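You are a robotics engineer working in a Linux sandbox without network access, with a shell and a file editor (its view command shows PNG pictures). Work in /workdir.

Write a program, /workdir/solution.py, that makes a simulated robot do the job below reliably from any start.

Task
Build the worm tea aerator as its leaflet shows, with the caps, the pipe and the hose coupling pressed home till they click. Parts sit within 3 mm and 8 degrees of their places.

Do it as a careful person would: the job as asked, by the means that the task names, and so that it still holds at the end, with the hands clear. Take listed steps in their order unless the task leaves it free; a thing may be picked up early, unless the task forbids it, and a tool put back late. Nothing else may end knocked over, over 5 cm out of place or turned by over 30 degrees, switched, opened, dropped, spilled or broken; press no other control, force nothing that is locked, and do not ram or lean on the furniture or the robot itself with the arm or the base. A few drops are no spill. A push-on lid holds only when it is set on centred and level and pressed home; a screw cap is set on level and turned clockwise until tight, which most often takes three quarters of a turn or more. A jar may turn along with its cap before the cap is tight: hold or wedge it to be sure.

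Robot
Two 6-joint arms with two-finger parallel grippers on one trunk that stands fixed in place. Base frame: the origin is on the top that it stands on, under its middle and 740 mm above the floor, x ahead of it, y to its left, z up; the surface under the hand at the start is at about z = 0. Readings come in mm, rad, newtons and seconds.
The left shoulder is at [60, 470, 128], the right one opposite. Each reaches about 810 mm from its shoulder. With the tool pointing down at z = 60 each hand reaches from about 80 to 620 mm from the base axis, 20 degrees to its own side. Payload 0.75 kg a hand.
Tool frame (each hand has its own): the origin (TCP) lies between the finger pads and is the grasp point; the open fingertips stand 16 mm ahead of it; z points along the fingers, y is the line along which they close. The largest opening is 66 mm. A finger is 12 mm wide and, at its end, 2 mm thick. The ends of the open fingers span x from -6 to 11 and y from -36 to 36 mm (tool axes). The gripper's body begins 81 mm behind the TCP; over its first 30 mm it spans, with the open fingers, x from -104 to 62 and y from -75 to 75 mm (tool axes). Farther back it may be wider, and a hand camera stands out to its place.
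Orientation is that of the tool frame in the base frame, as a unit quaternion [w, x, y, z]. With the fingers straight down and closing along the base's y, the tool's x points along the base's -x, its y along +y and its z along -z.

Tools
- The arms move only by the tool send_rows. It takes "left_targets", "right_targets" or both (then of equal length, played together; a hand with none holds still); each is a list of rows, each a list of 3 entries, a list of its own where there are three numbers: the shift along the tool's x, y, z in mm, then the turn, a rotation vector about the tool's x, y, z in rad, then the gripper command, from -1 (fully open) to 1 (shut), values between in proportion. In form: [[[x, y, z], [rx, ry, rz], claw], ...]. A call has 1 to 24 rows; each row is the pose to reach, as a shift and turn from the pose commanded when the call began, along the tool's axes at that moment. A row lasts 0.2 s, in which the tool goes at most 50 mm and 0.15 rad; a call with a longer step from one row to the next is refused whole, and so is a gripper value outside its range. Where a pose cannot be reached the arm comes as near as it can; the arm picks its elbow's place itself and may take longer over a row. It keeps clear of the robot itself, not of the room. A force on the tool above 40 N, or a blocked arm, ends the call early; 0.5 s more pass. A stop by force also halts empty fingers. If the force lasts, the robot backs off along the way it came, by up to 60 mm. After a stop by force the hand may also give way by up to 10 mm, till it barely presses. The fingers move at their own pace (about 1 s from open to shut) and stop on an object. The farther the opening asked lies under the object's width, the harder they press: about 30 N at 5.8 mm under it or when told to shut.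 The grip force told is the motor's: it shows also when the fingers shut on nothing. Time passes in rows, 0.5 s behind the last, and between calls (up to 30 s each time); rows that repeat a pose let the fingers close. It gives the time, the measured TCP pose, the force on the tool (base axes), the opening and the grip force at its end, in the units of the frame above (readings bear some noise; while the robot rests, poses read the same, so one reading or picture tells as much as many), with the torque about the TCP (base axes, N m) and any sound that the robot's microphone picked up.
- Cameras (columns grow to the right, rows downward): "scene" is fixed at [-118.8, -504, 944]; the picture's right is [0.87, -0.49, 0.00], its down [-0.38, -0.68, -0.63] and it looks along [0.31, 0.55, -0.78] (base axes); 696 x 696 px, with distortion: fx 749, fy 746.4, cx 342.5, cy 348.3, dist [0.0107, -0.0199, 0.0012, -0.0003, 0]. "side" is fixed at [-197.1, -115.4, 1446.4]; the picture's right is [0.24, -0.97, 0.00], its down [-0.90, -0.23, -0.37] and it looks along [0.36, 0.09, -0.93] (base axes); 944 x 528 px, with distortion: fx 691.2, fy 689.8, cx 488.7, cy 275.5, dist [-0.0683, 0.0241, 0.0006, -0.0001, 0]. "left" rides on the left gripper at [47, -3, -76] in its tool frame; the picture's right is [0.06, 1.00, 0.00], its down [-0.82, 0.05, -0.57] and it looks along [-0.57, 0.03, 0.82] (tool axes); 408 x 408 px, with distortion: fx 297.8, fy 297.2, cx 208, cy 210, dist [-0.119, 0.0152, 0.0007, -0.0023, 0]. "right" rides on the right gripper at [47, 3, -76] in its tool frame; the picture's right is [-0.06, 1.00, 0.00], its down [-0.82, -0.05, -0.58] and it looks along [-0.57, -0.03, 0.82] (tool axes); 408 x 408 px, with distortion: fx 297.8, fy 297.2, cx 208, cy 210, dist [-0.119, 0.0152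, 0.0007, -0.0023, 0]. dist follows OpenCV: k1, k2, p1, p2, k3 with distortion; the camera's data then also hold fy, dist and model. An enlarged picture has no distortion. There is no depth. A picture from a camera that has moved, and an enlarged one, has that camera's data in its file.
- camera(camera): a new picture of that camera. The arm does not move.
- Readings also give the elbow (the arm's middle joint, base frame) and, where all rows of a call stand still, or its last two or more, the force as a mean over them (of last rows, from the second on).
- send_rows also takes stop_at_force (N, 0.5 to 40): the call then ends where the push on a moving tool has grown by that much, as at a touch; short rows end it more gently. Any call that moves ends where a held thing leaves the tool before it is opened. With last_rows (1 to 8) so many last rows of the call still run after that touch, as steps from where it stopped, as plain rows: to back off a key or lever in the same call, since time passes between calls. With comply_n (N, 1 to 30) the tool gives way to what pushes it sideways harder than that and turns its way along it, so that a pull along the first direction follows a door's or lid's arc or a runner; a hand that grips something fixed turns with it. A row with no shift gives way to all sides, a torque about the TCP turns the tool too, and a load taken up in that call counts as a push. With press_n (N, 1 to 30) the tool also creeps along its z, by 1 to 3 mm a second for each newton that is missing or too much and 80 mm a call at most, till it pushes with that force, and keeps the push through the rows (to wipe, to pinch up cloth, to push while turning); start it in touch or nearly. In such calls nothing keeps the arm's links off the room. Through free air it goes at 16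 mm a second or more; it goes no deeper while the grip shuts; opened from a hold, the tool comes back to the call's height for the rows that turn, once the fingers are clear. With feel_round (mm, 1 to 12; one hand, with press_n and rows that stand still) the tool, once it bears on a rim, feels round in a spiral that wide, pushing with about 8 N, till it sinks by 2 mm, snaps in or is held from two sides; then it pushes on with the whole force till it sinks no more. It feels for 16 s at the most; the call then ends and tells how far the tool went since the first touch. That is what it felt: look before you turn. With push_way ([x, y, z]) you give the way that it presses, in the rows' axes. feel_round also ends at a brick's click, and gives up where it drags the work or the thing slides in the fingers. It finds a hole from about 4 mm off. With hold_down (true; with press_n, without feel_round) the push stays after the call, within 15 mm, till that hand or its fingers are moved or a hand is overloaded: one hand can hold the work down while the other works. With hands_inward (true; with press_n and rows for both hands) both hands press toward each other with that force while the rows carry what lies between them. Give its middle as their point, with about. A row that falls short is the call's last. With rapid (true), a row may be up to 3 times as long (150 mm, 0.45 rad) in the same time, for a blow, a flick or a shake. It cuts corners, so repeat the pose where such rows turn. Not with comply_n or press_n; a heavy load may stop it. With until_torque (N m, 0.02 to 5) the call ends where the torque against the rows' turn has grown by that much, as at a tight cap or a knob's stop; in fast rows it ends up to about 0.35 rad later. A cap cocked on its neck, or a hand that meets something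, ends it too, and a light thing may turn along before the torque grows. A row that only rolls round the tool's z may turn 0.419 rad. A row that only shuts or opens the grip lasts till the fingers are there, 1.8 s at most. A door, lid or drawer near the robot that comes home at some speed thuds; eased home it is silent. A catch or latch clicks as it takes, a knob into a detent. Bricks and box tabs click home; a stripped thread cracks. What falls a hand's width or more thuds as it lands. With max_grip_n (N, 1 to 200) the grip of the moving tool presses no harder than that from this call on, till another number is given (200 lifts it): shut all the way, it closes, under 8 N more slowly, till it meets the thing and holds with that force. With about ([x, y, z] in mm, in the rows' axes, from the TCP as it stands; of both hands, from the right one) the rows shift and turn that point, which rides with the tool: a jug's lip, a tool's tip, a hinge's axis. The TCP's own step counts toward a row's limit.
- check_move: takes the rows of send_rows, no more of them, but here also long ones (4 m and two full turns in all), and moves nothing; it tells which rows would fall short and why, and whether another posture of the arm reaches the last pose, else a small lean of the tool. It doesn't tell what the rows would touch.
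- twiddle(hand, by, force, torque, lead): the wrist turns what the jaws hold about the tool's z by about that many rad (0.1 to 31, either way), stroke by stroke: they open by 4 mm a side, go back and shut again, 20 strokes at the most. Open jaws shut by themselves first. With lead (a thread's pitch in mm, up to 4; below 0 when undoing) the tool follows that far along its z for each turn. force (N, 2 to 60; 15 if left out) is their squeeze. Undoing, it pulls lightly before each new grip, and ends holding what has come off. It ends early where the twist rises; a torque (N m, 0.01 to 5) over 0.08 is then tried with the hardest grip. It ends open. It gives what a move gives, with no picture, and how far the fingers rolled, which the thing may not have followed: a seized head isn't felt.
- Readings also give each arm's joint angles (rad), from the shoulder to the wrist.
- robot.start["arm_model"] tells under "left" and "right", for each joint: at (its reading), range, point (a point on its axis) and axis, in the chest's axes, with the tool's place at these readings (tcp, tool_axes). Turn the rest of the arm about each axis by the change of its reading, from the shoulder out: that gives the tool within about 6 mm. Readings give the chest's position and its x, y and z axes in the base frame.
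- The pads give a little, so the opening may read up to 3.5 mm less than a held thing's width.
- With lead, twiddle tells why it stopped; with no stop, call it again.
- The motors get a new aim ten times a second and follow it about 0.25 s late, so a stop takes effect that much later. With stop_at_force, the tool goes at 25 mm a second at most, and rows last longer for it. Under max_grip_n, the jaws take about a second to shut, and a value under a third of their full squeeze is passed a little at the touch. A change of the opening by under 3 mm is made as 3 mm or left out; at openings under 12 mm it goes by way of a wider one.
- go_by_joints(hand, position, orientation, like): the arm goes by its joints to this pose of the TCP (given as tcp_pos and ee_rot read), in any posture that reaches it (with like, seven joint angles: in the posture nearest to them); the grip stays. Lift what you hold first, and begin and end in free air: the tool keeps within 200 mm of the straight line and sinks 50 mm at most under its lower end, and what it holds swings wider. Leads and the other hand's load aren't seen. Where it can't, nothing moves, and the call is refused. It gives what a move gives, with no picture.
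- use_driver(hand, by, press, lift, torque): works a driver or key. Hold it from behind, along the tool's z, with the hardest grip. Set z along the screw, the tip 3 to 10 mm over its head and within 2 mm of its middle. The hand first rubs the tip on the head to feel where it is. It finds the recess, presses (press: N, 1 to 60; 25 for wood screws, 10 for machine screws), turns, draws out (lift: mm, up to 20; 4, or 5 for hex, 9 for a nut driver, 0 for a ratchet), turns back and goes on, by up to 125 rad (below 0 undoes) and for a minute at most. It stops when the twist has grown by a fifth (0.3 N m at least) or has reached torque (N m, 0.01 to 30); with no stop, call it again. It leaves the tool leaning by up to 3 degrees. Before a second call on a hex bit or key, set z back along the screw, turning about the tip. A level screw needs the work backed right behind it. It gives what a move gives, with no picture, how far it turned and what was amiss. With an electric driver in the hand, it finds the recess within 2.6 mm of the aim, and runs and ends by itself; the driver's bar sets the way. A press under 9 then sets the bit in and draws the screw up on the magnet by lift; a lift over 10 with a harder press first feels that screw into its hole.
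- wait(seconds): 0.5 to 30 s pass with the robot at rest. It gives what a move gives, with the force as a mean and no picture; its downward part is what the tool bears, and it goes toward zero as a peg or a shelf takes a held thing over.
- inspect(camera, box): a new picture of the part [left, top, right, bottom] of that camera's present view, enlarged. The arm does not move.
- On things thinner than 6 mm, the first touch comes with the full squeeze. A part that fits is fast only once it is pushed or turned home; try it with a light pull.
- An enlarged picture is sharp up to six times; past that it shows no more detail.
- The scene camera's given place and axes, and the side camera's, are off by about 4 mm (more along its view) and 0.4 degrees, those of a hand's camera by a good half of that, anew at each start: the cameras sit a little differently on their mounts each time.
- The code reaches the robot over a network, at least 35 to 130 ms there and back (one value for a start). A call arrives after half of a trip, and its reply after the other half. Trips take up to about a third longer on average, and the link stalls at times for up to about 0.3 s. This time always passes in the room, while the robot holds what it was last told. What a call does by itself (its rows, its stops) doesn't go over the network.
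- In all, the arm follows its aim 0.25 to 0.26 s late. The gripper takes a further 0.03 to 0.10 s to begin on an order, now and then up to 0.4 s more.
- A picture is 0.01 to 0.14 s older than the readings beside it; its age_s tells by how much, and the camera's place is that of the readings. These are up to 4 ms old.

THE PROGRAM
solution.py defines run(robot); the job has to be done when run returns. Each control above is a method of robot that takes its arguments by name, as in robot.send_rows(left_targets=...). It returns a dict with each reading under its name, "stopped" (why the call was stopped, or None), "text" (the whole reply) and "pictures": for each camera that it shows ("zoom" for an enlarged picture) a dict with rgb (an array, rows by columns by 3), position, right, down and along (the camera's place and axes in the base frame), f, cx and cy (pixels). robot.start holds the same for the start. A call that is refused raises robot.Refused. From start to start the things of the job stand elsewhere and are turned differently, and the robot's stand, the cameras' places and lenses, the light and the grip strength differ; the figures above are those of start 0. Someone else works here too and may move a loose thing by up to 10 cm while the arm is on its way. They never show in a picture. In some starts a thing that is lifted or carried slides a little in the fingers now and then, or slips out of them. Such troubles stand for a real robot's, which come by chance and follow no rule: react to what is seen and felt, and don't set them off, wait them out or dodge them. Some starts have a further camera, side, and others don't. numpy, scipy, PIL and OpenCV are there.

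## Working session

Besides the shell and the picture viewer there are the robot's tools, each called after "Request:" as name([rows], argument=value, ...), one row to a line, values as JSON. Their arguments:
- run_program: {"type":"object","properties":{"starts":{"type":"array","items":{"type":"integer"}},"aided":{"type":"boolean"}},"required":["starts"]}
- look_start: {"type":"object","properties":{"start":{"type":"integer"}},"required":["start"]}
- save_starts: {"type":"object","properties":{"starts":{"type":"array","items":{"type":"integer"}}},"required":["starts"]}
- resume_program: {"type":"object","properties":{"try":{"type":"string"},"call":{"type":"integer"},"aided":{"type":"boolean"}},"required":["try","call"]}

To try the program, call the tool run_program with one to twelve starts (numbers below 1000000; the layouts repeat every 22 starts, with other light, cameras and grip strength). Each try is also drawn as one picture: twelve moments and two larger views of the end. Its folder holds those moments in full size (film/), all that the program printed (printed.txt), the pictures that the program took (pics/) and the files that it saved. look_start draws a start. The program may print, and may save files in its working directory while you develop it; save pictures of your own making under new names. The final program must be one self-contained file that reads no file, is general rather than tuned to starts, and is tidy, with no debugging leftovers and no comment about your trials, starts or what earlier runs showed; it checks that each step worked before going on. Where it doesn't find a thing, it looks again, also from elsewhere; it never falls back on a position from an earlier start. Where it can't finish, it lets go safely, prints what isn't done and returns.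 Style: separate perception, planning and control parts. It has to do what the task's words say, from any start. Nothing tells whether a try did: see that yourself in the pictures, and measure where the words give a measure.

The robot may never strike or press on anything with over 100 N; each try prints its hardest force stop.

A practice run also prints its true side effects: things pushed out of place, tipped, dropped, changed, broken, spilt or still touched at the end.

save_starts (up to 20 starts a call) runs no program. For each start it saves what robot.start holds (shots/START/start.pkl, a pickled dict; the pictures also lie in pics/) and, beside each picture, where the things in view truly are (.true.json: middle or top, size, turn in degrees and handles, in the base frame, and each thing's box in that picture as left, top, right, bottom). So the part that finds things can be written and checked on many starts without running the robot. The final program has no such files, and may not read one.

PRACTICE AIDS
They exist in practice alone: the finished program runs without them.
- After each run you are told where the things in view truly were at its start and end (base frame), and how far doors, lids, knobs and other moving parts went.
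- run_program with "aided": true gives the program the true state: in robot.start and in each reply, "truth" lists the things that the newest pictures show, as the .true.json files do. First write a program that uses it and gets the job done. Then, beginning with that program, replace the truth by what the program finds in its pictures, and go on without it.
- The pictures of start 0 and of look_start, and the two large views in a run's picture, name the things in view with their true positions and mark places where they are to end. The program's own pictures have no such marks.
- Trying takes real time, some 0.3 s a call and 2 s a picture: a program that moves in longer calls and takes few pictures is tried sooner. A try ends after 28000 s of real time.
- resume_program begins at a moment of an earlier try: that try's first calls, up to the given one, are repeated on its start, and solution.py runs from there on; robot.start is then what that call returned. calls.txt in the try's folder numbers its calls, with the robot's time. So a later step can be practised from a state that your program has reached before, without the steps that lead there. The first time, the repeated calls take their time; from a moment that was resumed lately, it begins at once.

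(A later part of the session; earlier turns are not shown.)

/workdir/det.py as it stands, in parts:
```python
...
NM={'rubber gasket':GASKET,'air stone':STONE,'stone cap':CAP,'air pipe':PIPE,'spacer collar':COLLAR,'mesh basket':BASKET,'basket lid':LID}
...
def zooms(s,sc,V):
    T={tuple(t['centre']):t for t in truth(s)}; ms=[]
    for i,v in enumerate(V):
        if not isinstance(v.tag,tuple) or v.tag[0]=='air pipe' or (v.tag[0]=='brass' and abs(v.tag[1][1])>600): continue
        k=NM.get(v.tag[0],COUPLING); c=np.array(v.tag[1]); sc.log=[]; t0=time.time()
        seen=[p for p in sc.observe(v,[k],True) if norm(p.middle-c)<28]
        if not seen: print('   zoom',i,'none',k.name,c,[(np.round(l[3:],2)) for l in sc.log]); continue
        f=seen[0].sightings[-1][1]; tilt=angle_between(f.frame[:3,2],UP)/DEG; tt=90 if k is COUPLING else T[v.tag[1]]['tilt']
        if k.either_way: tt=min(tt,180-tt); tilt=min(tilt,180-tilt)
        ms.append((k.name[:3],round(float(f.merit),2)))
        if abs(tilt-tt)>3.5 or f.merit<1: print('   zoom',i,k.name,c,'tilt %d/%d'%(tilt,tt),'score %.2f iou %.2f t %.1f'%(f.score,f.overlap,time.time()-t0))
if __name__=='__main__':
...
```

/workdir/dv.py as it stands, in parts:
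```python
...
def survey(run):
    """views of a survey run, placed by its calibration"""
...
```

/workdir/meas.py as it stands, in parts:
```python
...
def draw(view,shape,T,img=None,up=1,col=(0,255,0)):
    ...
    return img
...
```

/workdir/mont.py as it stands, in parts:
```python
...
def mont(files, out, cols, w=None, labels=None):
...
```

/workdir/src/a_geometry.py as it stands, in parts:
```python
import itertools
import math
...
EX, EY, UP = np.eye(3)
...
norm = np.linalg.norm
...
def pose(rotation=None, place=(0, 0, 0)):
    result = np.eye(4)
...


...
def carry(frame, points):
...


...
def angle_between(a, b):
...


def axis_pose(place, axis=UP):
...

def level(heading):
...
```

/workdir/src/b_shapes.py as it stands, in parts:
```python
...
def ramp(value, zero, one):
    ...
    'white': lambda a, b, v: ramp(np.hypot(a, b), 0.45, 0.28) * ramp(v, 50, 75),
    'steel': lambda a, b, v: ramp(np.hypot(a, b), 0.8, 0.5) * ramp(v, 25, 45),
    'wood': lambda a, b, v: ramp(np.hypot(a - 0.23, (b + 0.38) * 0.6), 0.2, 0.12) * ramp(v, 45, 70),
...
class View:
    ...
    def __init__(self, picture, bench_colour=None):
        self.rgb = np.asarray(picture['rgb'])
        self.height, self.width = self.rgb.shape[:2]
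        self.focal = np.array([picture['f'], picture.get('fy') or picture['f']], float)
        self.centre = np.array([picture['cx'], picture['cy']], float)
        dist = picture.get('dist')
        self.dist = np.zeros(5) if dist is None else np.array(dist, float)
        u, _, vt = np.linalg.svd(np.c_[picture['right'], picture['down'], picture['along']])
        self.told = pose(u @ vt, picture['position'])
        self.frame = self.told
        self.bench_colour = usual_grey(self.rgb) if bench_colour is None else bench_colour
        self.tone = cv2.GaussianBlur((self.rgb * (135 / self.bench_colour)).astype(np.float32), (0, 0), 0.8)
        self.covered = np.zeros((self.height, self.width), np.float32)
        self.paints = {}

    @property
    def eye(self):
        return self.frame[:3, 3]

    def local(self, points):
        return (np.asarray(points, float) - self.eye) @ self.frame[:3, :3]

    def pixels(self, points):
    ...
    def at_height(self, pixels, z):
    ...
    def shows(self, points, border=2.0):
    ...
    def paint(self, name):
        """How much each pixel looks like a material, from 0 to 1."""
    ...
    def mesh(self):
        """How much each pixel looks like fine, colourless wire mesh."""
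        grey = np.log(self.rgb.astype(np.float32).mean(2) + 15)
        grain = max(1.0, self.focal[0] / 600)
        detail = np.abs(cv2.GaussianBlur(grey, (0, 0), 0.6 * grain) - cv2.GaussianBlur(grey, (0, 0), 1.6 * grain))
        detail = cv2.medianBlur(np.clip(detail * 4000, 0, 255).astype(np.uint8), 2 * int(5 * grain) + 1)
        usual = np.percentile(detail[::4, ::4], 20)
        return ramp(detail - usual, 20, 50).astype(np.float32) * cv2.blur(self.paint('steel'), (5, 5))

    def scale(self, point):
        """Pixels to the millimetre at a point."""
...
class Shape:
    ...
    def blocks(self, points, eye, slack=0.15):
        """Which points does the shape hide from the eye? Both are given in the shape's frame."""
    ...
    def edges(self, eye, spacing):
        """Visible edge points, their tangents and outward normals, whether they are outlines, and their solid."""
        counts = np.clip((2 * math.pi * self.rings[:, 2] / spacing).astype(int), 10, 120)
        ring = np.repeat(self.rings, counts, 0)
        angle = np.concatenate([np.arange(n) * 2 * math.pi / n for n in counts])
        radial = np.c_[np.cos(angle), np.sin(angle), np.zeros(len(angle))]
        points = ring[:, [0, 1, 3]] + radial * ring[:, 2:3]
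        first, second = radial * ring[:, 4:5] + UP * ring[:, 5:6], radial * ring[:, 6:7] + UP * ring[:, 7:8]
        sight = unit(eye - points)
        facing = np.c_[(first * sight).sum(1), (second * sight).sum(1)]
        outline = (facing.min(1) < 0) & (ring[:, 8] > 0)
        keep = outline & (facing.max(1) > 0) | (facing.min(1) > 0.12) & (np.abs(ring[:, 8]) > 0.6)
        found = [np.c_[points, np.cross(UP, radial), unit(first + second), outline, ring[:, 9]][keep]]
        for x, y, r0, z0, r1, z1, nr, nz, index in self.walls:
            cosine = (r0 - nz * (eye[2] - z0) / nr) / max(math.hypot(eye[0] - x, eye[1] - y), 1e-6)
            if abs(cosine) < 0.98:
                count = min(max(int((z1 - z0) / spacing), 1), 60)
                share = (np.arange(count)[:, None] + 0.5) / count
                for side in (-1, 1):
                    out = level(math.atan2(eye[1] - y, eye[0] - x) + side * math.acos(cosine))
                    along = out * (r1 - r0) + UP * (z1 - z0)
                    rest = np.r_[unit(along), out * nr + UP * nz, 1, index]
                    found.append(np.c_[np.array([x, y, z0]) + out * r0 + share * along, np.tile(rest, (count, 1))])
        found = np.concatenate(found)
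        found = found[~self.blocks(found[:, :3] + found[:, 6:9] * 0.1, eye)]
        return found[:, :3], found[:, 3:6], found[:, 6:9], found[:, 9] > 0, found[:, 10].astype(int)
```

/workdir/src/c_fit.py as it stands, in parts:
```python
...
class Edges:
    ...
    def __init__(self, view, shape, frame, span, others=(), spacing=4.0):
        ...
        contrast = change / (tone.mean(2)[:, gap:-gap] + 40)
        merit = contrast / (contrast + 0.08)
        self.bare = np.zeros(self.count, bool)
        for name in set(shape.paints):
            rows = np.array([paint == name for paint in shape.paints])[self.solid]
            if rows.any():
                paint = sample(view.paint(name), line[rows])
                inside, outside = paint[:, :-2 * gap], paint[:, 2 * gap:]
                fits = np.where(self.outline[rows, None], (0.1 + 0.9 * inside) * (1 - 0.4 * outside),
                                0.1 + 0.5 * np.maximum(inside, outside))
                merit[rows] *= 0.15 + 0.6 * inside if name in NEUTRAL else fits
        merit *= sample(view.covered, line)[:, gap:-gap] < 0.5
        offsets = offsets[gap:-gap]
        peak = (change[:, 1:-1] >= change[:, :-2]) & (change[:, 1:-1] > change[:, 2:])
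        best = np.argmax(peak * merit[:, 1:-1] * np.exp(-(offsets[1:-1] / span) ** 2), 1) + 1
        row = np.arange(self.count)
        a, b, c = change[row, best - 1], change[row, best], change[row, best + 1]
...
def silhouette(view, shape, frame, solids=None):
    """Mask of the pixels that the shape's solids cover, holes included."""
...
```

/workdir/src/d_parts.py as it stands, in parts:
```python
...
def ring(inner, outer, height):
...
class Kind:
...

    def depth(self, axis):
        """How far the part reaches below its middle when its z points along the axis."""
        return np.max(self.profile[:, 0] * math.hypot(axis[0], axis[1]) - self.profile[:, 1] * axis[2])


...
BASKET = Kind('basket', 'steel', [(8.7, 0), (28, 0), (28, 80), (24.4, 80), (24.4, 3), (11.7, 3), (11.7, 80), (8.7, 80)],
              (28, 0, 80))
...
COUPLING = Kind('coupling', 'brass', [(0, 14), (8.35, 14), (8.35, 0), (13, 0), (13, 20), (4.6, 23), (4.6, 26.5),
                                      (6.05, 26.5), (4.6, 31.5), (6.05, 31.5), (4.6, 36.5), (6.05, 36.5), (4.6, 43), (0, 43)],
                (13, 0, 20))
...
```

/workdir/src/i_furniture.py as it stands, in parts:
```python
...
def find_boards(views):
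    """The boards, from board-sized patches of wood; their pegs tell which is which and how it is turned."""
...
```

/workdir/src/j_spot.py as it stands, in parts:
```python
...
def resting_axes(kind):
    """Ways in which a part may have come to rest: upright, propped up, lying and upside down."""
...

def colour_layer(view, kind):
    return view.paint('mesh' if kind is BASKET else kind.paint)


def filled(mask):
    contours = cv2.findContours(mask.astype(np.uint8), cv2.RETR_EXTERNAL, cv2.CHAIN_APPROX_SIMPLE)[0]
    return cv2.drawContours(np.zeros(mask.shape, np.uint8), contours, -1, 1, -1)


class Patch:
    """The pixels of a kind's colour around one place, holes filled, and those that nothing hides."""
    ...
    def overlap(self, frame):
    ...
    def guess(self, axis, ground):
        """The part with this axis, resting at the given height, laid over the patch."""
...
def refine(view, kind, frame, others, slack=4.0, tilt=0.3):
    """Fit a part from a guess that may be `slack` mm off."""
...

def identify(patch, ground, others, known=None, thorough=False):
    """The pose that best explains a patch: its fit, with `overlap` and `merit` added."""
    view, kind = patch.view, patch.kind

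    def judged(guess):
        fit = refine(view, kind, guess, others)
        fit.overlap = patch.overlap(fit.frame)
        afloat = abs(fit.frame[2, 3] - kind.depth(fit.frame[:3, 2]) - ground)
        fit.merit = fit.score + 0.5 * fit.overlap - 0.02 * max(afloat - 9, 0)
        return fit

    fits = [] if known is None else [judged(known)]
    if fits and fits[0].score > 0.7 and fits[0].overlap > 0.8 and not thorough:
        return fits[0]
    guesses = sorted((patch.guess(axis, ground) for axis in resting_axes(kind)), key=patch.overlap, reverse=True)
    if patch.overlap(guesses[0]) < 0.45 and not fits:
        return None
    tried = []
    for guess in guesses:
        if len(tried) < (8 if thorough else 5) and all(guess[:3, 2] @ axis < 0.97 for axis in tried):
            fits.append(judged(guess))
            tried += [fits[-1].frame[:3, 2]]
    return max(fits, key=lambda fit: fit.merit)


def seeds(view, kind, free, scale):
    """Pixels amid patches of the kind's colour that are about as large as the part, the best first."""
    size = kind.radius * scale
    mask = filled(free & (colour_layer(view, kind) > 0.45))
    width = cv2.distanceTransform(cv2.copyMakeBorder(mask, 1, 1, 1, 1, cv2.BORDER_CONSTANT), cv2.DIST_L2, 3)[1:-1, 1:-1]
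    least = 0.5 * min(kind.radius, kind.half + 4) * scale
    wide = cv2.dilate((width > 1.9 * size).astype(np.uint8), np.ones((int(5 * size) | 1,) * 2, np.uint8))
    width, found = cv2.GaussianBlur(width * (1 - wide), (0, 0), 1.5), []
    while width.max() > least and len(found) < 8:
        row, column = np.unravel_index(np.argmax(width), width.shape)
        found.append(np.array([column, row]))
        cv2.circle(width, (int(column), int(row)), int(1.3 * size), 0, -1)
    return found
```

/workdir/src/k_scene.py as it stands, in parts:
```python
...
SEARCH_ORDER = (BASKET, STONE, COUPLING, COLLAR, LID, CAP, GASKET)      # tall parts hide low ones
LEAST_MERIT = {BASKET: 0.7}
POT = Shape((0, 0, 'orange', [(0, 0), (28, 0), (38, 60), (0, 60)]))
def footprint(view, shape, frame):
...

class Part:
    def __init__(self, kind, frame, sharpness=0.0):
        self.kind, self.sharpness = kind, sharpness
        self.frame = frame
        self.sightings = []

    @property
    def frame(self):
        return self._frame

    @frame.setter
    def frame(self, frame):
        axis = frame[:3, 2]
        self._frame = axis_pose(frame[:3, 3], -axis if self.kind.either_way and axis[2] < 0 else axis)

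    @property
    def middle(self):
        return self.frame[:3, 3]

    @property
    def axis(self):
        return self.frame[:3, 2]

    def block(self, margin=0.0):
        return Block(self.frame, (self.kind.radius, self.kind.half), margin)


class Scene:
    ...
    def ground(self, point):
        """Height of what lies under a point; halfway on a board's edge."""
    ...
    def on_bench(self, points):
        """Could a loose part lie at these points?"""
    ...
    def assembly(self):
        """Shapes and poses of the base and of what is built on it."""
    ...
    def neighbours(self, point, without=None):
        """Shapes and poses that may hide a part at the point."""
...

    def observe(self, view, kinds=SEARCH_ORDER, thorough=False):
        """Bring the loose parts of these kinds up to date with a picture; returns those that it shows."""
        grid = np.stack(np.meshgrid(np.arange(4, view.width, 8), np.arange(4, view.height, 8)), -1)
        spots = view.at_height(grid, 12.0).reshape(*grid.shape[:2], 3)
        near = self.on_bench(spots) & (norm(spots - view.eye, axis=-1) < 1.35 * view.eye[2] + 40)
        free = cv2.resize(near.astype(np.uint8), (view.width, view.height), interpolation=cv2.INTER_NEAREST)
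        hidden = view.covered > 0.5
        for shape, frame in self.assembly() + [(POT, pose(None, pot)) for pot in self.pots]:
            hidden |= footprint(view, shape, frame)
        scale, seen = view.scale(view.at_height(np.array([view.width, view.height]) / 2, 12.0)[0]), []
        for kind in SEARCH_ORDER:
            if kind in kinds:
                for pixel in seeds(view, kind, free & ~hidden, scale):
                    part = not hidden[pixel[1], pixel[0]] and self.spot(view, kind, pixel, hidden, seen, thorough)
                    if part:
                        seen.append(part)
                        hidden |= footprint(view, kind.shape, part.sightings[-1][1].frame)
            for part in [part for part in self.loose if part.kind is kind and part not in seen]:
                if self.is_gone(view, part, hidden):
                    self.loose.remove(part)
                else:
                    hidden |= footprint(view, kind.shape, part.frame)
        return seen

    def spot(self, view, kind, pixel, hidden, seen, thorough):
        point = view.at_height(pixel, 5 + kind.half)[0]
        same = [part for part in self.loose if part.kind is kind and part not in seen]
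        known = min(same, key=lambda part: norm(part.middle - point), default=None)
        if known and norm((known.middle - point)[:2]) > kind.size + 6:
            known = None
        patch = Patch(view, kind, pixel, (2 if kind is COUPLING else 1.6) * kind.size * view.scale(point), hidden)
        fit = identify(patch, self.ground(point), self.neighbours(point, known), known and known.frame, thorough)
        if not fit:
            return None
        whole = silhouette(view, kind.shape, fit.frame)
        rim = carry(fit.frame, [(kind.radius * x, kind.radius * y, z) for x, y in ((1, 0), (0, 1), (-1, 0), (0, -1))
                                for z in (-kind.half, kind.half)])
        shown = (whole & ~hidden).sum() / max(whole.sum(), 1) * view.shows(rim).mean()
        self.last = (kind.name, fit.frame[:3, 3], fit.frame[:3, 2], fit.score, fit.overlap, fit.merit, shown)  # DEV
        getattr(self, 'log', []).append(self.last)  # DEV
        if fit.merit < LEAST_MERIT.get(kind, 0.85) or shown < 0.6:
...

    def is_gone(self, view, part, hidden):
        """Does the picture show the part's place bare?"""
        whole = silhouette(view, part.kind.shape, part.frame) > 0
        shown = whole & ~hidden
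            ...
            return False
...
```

```bash
cd /workdir; cat > tmp/show.py <<'E'
import sys; sys.path.insert(0,'/workdir')
from det import *
ims=[];lab=[];C={}
for a in sys.argv[1:]:
    s,i=map(int,a.split(':'))
    if s not in C:
        V,arms,base=survey(RUNS[s]); S=[v for v in V if v.tag in('survey','find')]
        sc=Scene(); sc.base=base; sc.boards=find_boards(S); C[s]=V,sc
    V,sc=C[s]; v=V[i]; k=NM.get(v.tag[0],COUPLING); sc.loose=[]; sc.log=[]
    seen=sc.observe(v,[k],True); im=v.rgb.copy()
    for l in sc.log: draw(v,k.shape,axis_pose(l[1],l[2]),im)
    ims.append(im); lab.append(a+' '+' '.join('%d %.2f %.2f'%(angle_between(l[2],UP)/DEG,l[3],l[4]) for l in sc.log))
mont(ims,'tmp/m.png',5,280,lab)
E
python tmp/show.py 2:29 3:18 8:17 14:27 1:28 8:28 7:35 14:41 15:46 6:37 3:38 8:37 1:45 8:38 10:41 13:41 13:44 14:42 10:46 2:46
```

```text
(no output)
```

View /workdir/tmp/m.png

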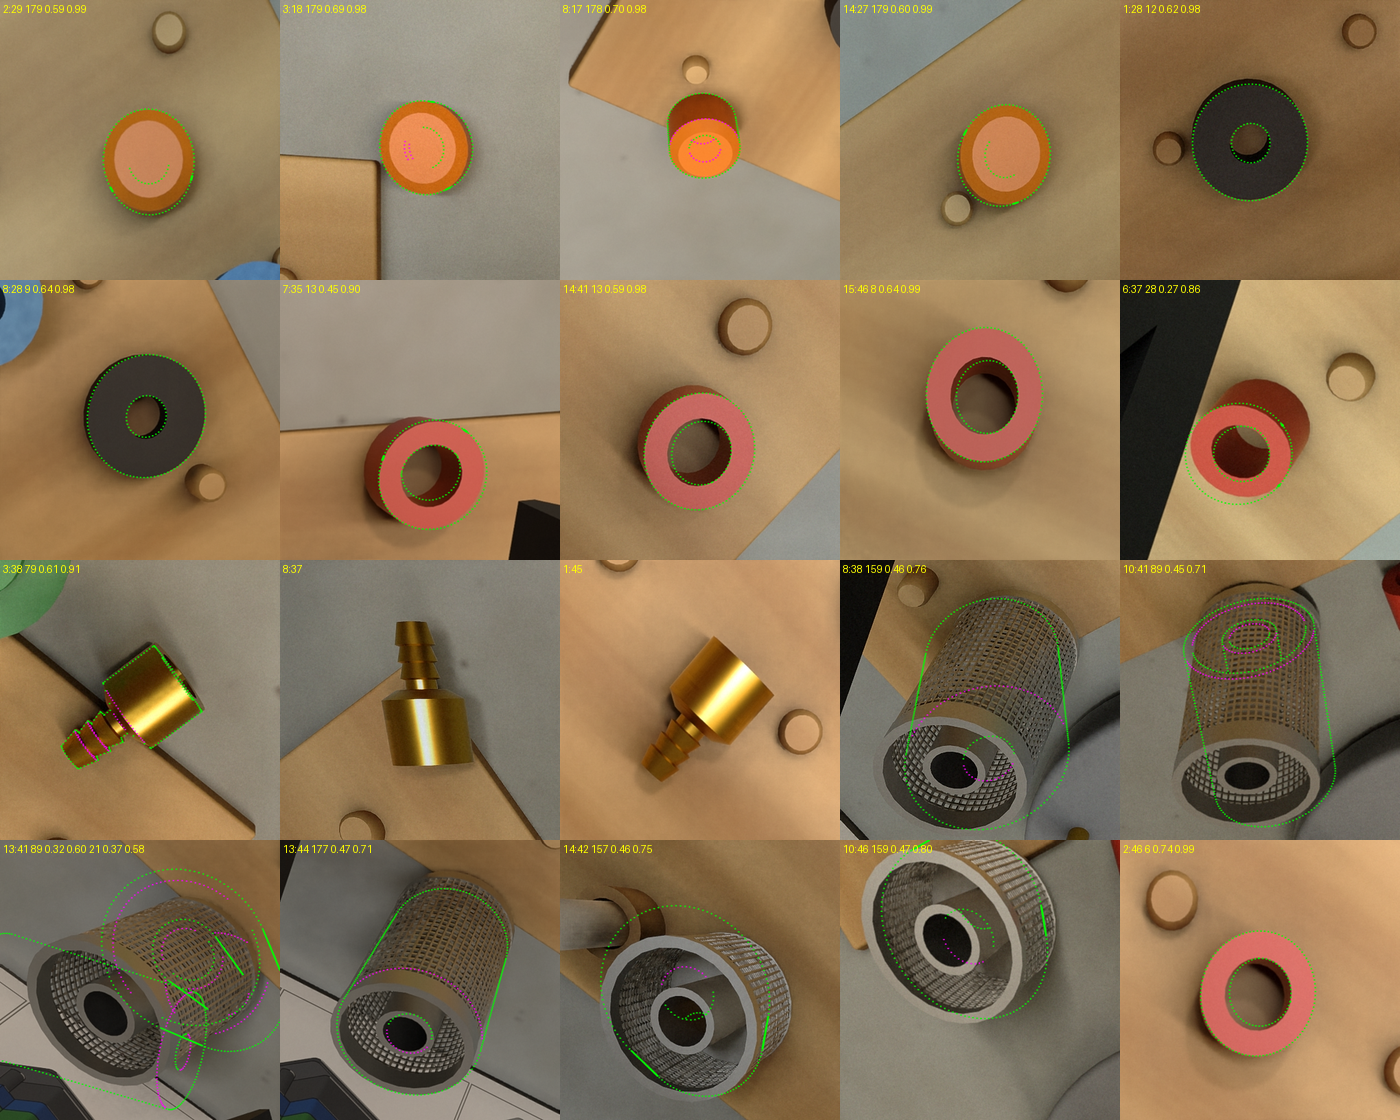

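```bash
cd /workdir; python - <<'E'
s=open('src/b_shapes.py').read()
s=s.replace('''        return found[:, :3], found[:, 3:6], found[:, 6:9], found[:, 9] > 0, found[:, 10].astype(int)
''','''        beside = found[:, :3] + found[:, 6:9] * 0.4
        outline = (found[:, 9] > 0) & ~self.blocks(beside, 2 * beside - eye)
        return found[:, :3], found[:, 3:6], found[:, 6:9], outline, found[:, 10].astype(int)
''')
s=s.replace("whether they are outlines, and their solid","whether they border the background, and their solid")
s=s.replace("(facing.min(1) > 0.12) & (np.abs(ring[:, 8]) > 0.6)","(facing.min(1) > 0.05) & (np.abs(ring[:, 8]) > 0.55)")
s=s.replace('''    def local(self, points):''','''    def reduced(self, factor):
        """The same view with fewer pixels."""
        if factor > 0.8:
            return self
        small = copy.copy(self)
        small.width, small.height = int(self.width * factor), int(self.height * factor)
        small.rgb, small.covered = (cv2.resize(image, (small.width, small.height), interpolation=cv2.INTER_AREA)
                                    for image in (self.rgb, self.covered))
        factor = np.array([small.width / self.width, small.height / self.height])
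        small.focal, small.centre = self.focal * factor, (self.centre + 0.5) * factor - 0.5
        small.develop()
        return small

    def local(self, points):''')
s=s.replace('''        self.tone = cv2.GaussianBlur((self.rgb * (135 / self.bench_colour)).astype(np.float32), (0, 0), 0.8)
        self.covered = np.zeros((self.height, self.width), np.float32)
        self.paints = {}
''','''        self.covered = np.zeros((self.height, self.width), np.float32)
        self.develop()

    def develop(self):
        self.tone = cv2.GaussianBlur((self.rgb * (135 / self.bench_colour)).astype(np.float32), (0, 0), 0.8)
        self.paints = {}
''')
s=s.replace("""        grain = max(1.0, self.focal[0] / 600)
        detail = np.abs(cv2.GaussianBlur(grey, (0, 0), 0.6 * grain) - cv2.GaussianBlur(grey, (0, 0), 1.6 * grain))
        detail = cv2.medianBlur(np.clip(detail * 4000, 0, 255).astype(np.uint8), 2 * int(5 * grain) + 1)
""","""        detail = np.abs(cv2.GaussianBlur(grey, (0, 0), 0.6) - cv2.GaussianBlur(grey, (0, 0), 1.6))
        detail = cv2.medianBlur(np.clip(detail * 4000, 0, 255).astype(np.uint8), 11)
""")
s=s.replace("* cv2.blur(self.paint('steel'), (5, 5))","* ramp(cv2.blur(self.paint('steel'), (9, 9)), 0.4, 0.8)")
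s=s.replace("'steel': lambda a, b, v: ramp(np.hypot(a, b), 0.8, 0.5) * ramp(v, 25, 45),","'steel': lambda a, b, v: ramp(np.hypot(a - 0.12, (b + 0.2) * 0.6), 0.42, 0.3),")
open('src/b_shapes.py','w').write(s)
s=open('src/a_geometry.py').read(); s=s.replace("import itertools","import copy\nimport itertools"); open('src/a_geometry.py','w').write(s)
s=open('src/c_fit.py').read()
s=s.replace("(1 - 0.4 * outside)","(1 - 0.85 * outside)")
open('src/c_fit.py','w').write(s)

s=open('src/j_spot.py').read()
s=s.replace('''def colour_layer(view, kind):
    return view.paint('mesh' if kind is BASKET else kind.paint)
''','''def colour_layer(view, kind):
    if kind is COUPLING:
        return cv2.morphologyEx(view.paint('brass'), cv2.MORPH_CLOSE, np.ones((9, 9), np.uint8))
    return view.paint('mesh' if kind is BASKET else kind.paint)


def coarse(view, kind, scale):
    """The view at a size that suits the search for this kind."""
    return view.reduced((1.1 if kind is BASKET else 2.2) / scale)
''')
a=s.index("def identify"); b=s.index("def seeds")
s=s[:a]+'''def identify(view, patch, ground, others, known=None, thorough=False):
    """The pose that best explains a patch of the (coarse) view: its fit, with `overlap` and `merit` added."""
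    kind = patch.kind

    def judged(guess):
        fit = refine(patch.view, kind, guess, others)
        if view is not patch.view:
            fit = refine(view, kind, fit.frame, others, slack=1.2, tilt=0.1)
        fit.overlap = patch.overlap(fit.frame)
        afloat = max(abs(fit.frame[2, 3] - kind.depth(fit.frame[:3, 2]) - ground) - 9, 0)
        fit.merit = fit.score + 0.5 * fit.overlap - 0.02 * afloat
        return fit

    fits = [] if known is None else [judged(known)]
    if fits and fits[0].score > 0.75 and fits[0].overlap > 0.8 and not thorough:
        return fits[0]
    guesses = [patch.guess(axis, ground) for axis in resting_axes(kind)]
    overlaps = np.array([patch.overlap(guess) + 0.1 * (abs(guess[2, 2]) > 0.99) for guess in guesses])
    if overlaps.max() < 0.5 and not fits:
        return None
    tried = []
    for index in np.argsort(-overlaps):
        if len(tried) < (10 if thorough else 6) and all(guesses[index][:3, 2] @ axis < 0.97 for axis in tried):
            fits.append(judged(guesses[index]))
            tried.append(guesses[index][:3, 2])
    most = max(fit.count for fit in fits) + 1
    return max(fits, key=lambda fit: fit.merit - fit.score + (fit.support - 0.35 * fit.count) / most)


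'''+s[b:]
open('src/j_spot.py','w').write(s)

s=open('src/k_scene.py').read()
a=s.index("    def observe(self"); b=s.index("    def is_gone(self")
s=s[:a]+'''    def observe(self, view, kinds=SEARCH_ORDER, thorough=False):
        """Bring the loose parts of these kinds up to date with a picture; returns those that it shows."""
        grid = np.stack(np.meshgrid(np.arange(4, view.width, 8), np.arange(4, view.height, 8)), -1)
        spots = view.at_height(grid, 12.0).reshape(*grid.shape[:2], 3)
        near = self.on_bench(spots) & (norm(spots - view.eye, axis=-1) < 1.35 * view.eye[2] + 40)
        middle = spots[len(spots) // 2, spots.shape[1] // 2]
        hidden = view.covered > 0.5
        for shape, frame in self.assembly() + [(POT, pose(None, pot)) for pot in self.pots]:
            hidden |= footprint(view, shape, frame)
        seen = []
        for kind in SEARCH_ORDER:
            small = coarse(view, kind, view.scale(middle))
            if kind in kinds:
                for pixel in seeds(small, kind, resized(near, small) & ~resized(hidden, small), small.scale(middle)):
                    part = self.spot(view, small, kind, pixel, resized(hidden, small), seen, thorough)
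                    if part:
                        seen.append(part)
                        hidden |= footprint(view, kind.shape, part.sightings[-1][1].frame)
            for part in [part for part in self.loose if part.kind is kind and part not in seen]:
                if self.is_gone(small, part, resized(hidden, small)):
                    self.loose.remove(part)
                else:
                    hidden |= footprint(view, kind.shape, part.frame)
        return seen

    def spot(self, view, small, kind, pixel, hidden, seen, thorough):
        """The part, known or new, at a pixel of the coarse view; or None."""
        if hidden[pixel[1], pixel[0]]:
            return None
        point = small.at_height(pixel, 5 + kind.half)[0]
        same = [part for part in self.loose if part.kind is kind and part not in seen]
        known = min(same, key=lambda part: norm(part.middle - point), default=None)
        if known and norm((known.middle - point)[:2]) > kind.size + 6:
            known = None
        patch = Patch(small, kind, pixel, (2 if kind is COUPLING else 1.6) * kind.size * small.scale(point), hidden)
        fit = identify(view, patch, self.ground(point), self.neighbours(point, known), known and known.frame, thorough)
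        if not fit:
            return None
        whole = silhouette(small, kind.shape, fit.frame)
        shown = (whole & ~hidden).sum() / max(whole.sum(), 1) * view.shows(kind.corners(fit.frame)).mean()
        self.last = (kind.name, fit.frame[:3, 3], fit.frame[:3, 2], fit.score, fit.overlap, fit.merit, shown)  # DEV
        getattr(self, 'log', []).append(self.last)  # DEV
        if fit.merit < LEAST_MERIT.get(kind, 0.9) or shown < 0.6 or not self.on_bench(fit.frame[:3, 3]):
            return None
        sharpness = view.scale(point) ** 0.5 * shown ** 2 * fit.merit ** 2
        part = known or Part(kind, fit.frame)
        if sharpness > 0.8 * part.sharpness or norm(part.middle - fit.frame[:3, 3]) > 12:
            part.frame, part.sharpness = fit.frame, sharpness
        part.sightings.append((view, fit))
        if not known:
            self.loose.append(part)
        return part

'''+s[b:]
s=s.replace("\n\nclass Part:","""

def resized(mask, view):
    return cv2.resize(mask.astype(np.uint8), (view.width, view.height), interpolation=cv2.INTER_NEAREST) > 0


class Part:""",1)
s=s.replace("LEAST_MERIT = {BASKET: 0.7}","LEAST_MERIT = {BASKET: 0.85}")
open('src/k_scene.py','w').write(s)
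s=open('src/d_parts.py').read()
s=s.replace('''    def depth(self, axis):''','''    def corners(self, frame, spare=0.0):
        """Points around both ends of the part."""
        return carry(frame, [(self.radius + spare) * level(k * math.pi / 3) + UP * end * (self.half + spare)
                             for k in range(6) for end in (-1, 1)])

    def depth(self, axis):''')
open('src/d_parts.py','w').write(s)
E
sed -i 's/if abs(tilt-tt)>3.5 or f.merit<1:/if abs(tilt-tt)>3.5 or f.merit<1.05:/' det.py
(python det.py 0 1 2 3 6 7 > tmp/o1 2>&1 & python det.py 8 10 13 14 15 18 >tmp/o2 2>&1; wait); cat tmp/o1 tmp/o2 | grep -v "^time"
```

```text
0
   EXTRA coupling [ 214. -340.   12.] [-0.7 -0.7 -0. ] n2 m1.15
   zoom 25 basket [ 328. -175.   49.] tilt 0/0 score 0.50 iou 0.87 t 0.4
   zoom 33 basket [ 328. -175.   49.] tilt 88/0 score 0.57 iou 0.88 t 0.4
   zoom 41 basket [ 328. -175.   49.] tilt 2/0 score 0.62 iou 0.80 t 0.4
   zoom 43 none basket [ 328. -175.   49.] [array([0.78, 0.81, 1.18, 0.54]), array([0.78, 0.82, 1.19, 0.54])]
1
   EXTRA coupling [ 315. -285.   20.] [ 1.  -0.2 -0. ] n3 m1.16
   zoom 28 gasket [374. 280.  15.] tilt 12/0 score 0.62 iou 0.98 t 0.3
2
   basket [ 346. -205.   49.] d[ 3.  1. -0.] tilt 177/0 n7
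   zoom 35 none collar [ 281. -287.   20.] []
   zoom 40 basket [ 346. -205.   49.] tilt 0/0 score 0.62 iou 0.85 t 0.3
   zoom 44 basket [ 346. -205.   49.] tilt 3/0 score 0.63 iou 0.80 t 0.4
   zoom 46 collar [ 281. -287.   20.] tilt 6/0 score 0.81 iou 0.98 t 0.3
3
   lid [ 215. -333.   16.] d[ 2.  2. -6.] tilt 10/12 n2
   EXTRA coupling [ 203. -264.   13.] [1.  0.1 0.1] n5 m1.17
   zoom 34 coupling [ 198. -268.   12.] tilt 83/90 score 0.83 iou 0.81 t 0.4
   zoom 36 lid [ 215. -333.   16.] tilt 11/12 score 0.51 iou 0.98 t 0.4
   zoom 38 coupling [ 198. -264.   12.] tilt 82/90 score 0.59 iou 0.91 t 0.4
   zoom 42 coupling [ 200. -264.   12.] tilt 82/90 score 0.81 iou 0.94 t 0.5
   zoom 48 coupling [ 196. -267.   12.] tilt 83/90 score 0.80 iou 0.94 t 0.4
6
   EXTRA coupling [ 388. -497.   12.] [-0.8  0.6  0. ] n3 m1.11
   zoom 37 collar [ 284. -273.   20.] tilt 0/0 score 0.68 iou 0.74 t 0.3
   zoom 48 none coupling [ 386. -394.   12.] []
7
   EXTRA basket [419. 620.  28.] [ 0.  -1.  -0.3] n1 m0.95
   EXTRA coupling [ 283. -463.   12.] [ 0.5 -0.9 -0. ] n3 m1.14
   zoom 35 collar [ 228. -388.   20.] tilt 13/0 score 0.45 iou 0.91 t 0.4
   zoom 39 none coupling [-102. -329.   12.] []
8
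   EXTRA basket [421. 619.  29.] [ 0.  -1.  -0.3] n1 m0.86
   EXTRA coupling [ 228. -402.   18.] [-0.5 -0.9  0. ] n2 m1.19
   zoom 38 basket [ 351. -183.   49.] tilt 86/0 score 0.49 iou 0.75 t 0.8
   zoom 46 basket [ 351. -183.   49.] tilt 2/0 score 0.62 iou 0.79 t 0.4
10
   basket [ 301. -153.   45.] d[ 3. -4. -6.] tilt 168/13 n7
   EXTRA coupling [ 149. -245.   12.] [0.8 0.6 0. ] n2 m1.11
   EXTRA gasket [213. -87.  38.] [0.4 0.6 0.7] n1 m0.93
   zoom 30 basket [ 301. -153.   45.] tilt 167/13 score 0.57 iou 0.76 t 0.6
   zoom 36 none coupling [ 143. -255.   12.] [array([0.69, 0.83, 1.11, 0.58])]
   zoom 41 none basket [ 301. -153.   45.] [array([0.48, 0.66, 0.81, 1.  ]), array([0.43, 0.68, 0.77, 1.  ])]
   zoom 46 basket [ 301. -153.   45.] tilt 18/13 score 0.43 iou 0.90 t 0.3
   zoom 48 none coupling [ 485. -165.   12.] []
   zoom 49 none coupling [485. -72.  12.] []
13
   gasket [428. 362.  15.] d[-6.  3.  5.] tilt 10/0 n1
   basket [ 484. -263.   45.] d[ 2. -4. -7.] tilt 5/12 n1
   EXTRA coupling [ 319. -406.   21.] [-1.  -0.2  0. ] n4 m1.18
   zoom 41 basket [ 484. -263.   45.] tilt 10/12 score 0.65 iou 0.74 t 0.3
   zoom 44 basket [ 484. -263.   45.] tilt 11/12 score 0.68 iou 0.71 t 0.5
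14
   EXTRA coupling [ 423. -334.   13.] [-0.8  0.6  0. ] n3 m1.17
   EXTRA gasket [ 437. -324.   21.] [ 0.  -1.   0.1] n1 m0.90
   zoom 41 collar [ 347. -118.   20.] tilt 10/0 score 0.65 iou 0.97 t 0.3
   zoom 42 none basket [ 424. -228.   49.] [array([0.41, 0.74, 0.78, 1.  ]), array([0.41, 0.74, 0.78, 1.  ])]
   zoom 46 none basket [ 424. -228.   49.] [array([0.42, 0.76, 0.8 , 1.  ]), array([0.39, 0.75, 0.76, 1.  ])]
   zoom 50 none coupling [ 411. -327.   12.] []
15
   EXTRA coupling [ 210. -490.   18.] [ 0.6 -0.8  0. ] n2 m1.17
   zoom 31 basket [ 376. -342.   49.] tilt 1/0 score 0.51 iou 0.94 t 0.3
   zoom 46 collar [ 273. -314.   20.] tilt 8/0 score 0.77 iou 0.98 t 0.3
18
   EXTRA coupling [ 197. -405.   21.] [-0.8  0.6 -0. ] n2 m1.10
```

```bash
cd /workdir && ls && wc -l src/*.py
```

```text
body.py
cal1.py
cal2.py
cal3.py
det.py
dv.py
fing.py
meas.py
mont.py
pics
plot.py
prof.py
prof2.py
prof3.py
runs
shots
solution.py
src
srv.py
srv2.py
srv3.py
start0
tmp
  157 src/a_geometry.py
  194 src/b_shapes.py
  129 src/c_fit.py
   51 src/d_parts.py
    6 src/devtrace.py
  100 src/e_gripper.py
  196 src/f_arm.py
   76 src/g_calibrate.py
   68 src/h_route.py
  159 src/i_furniture.py
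  113 src/j_spot.py
  141 src/k_scene.py
 1390 total
```

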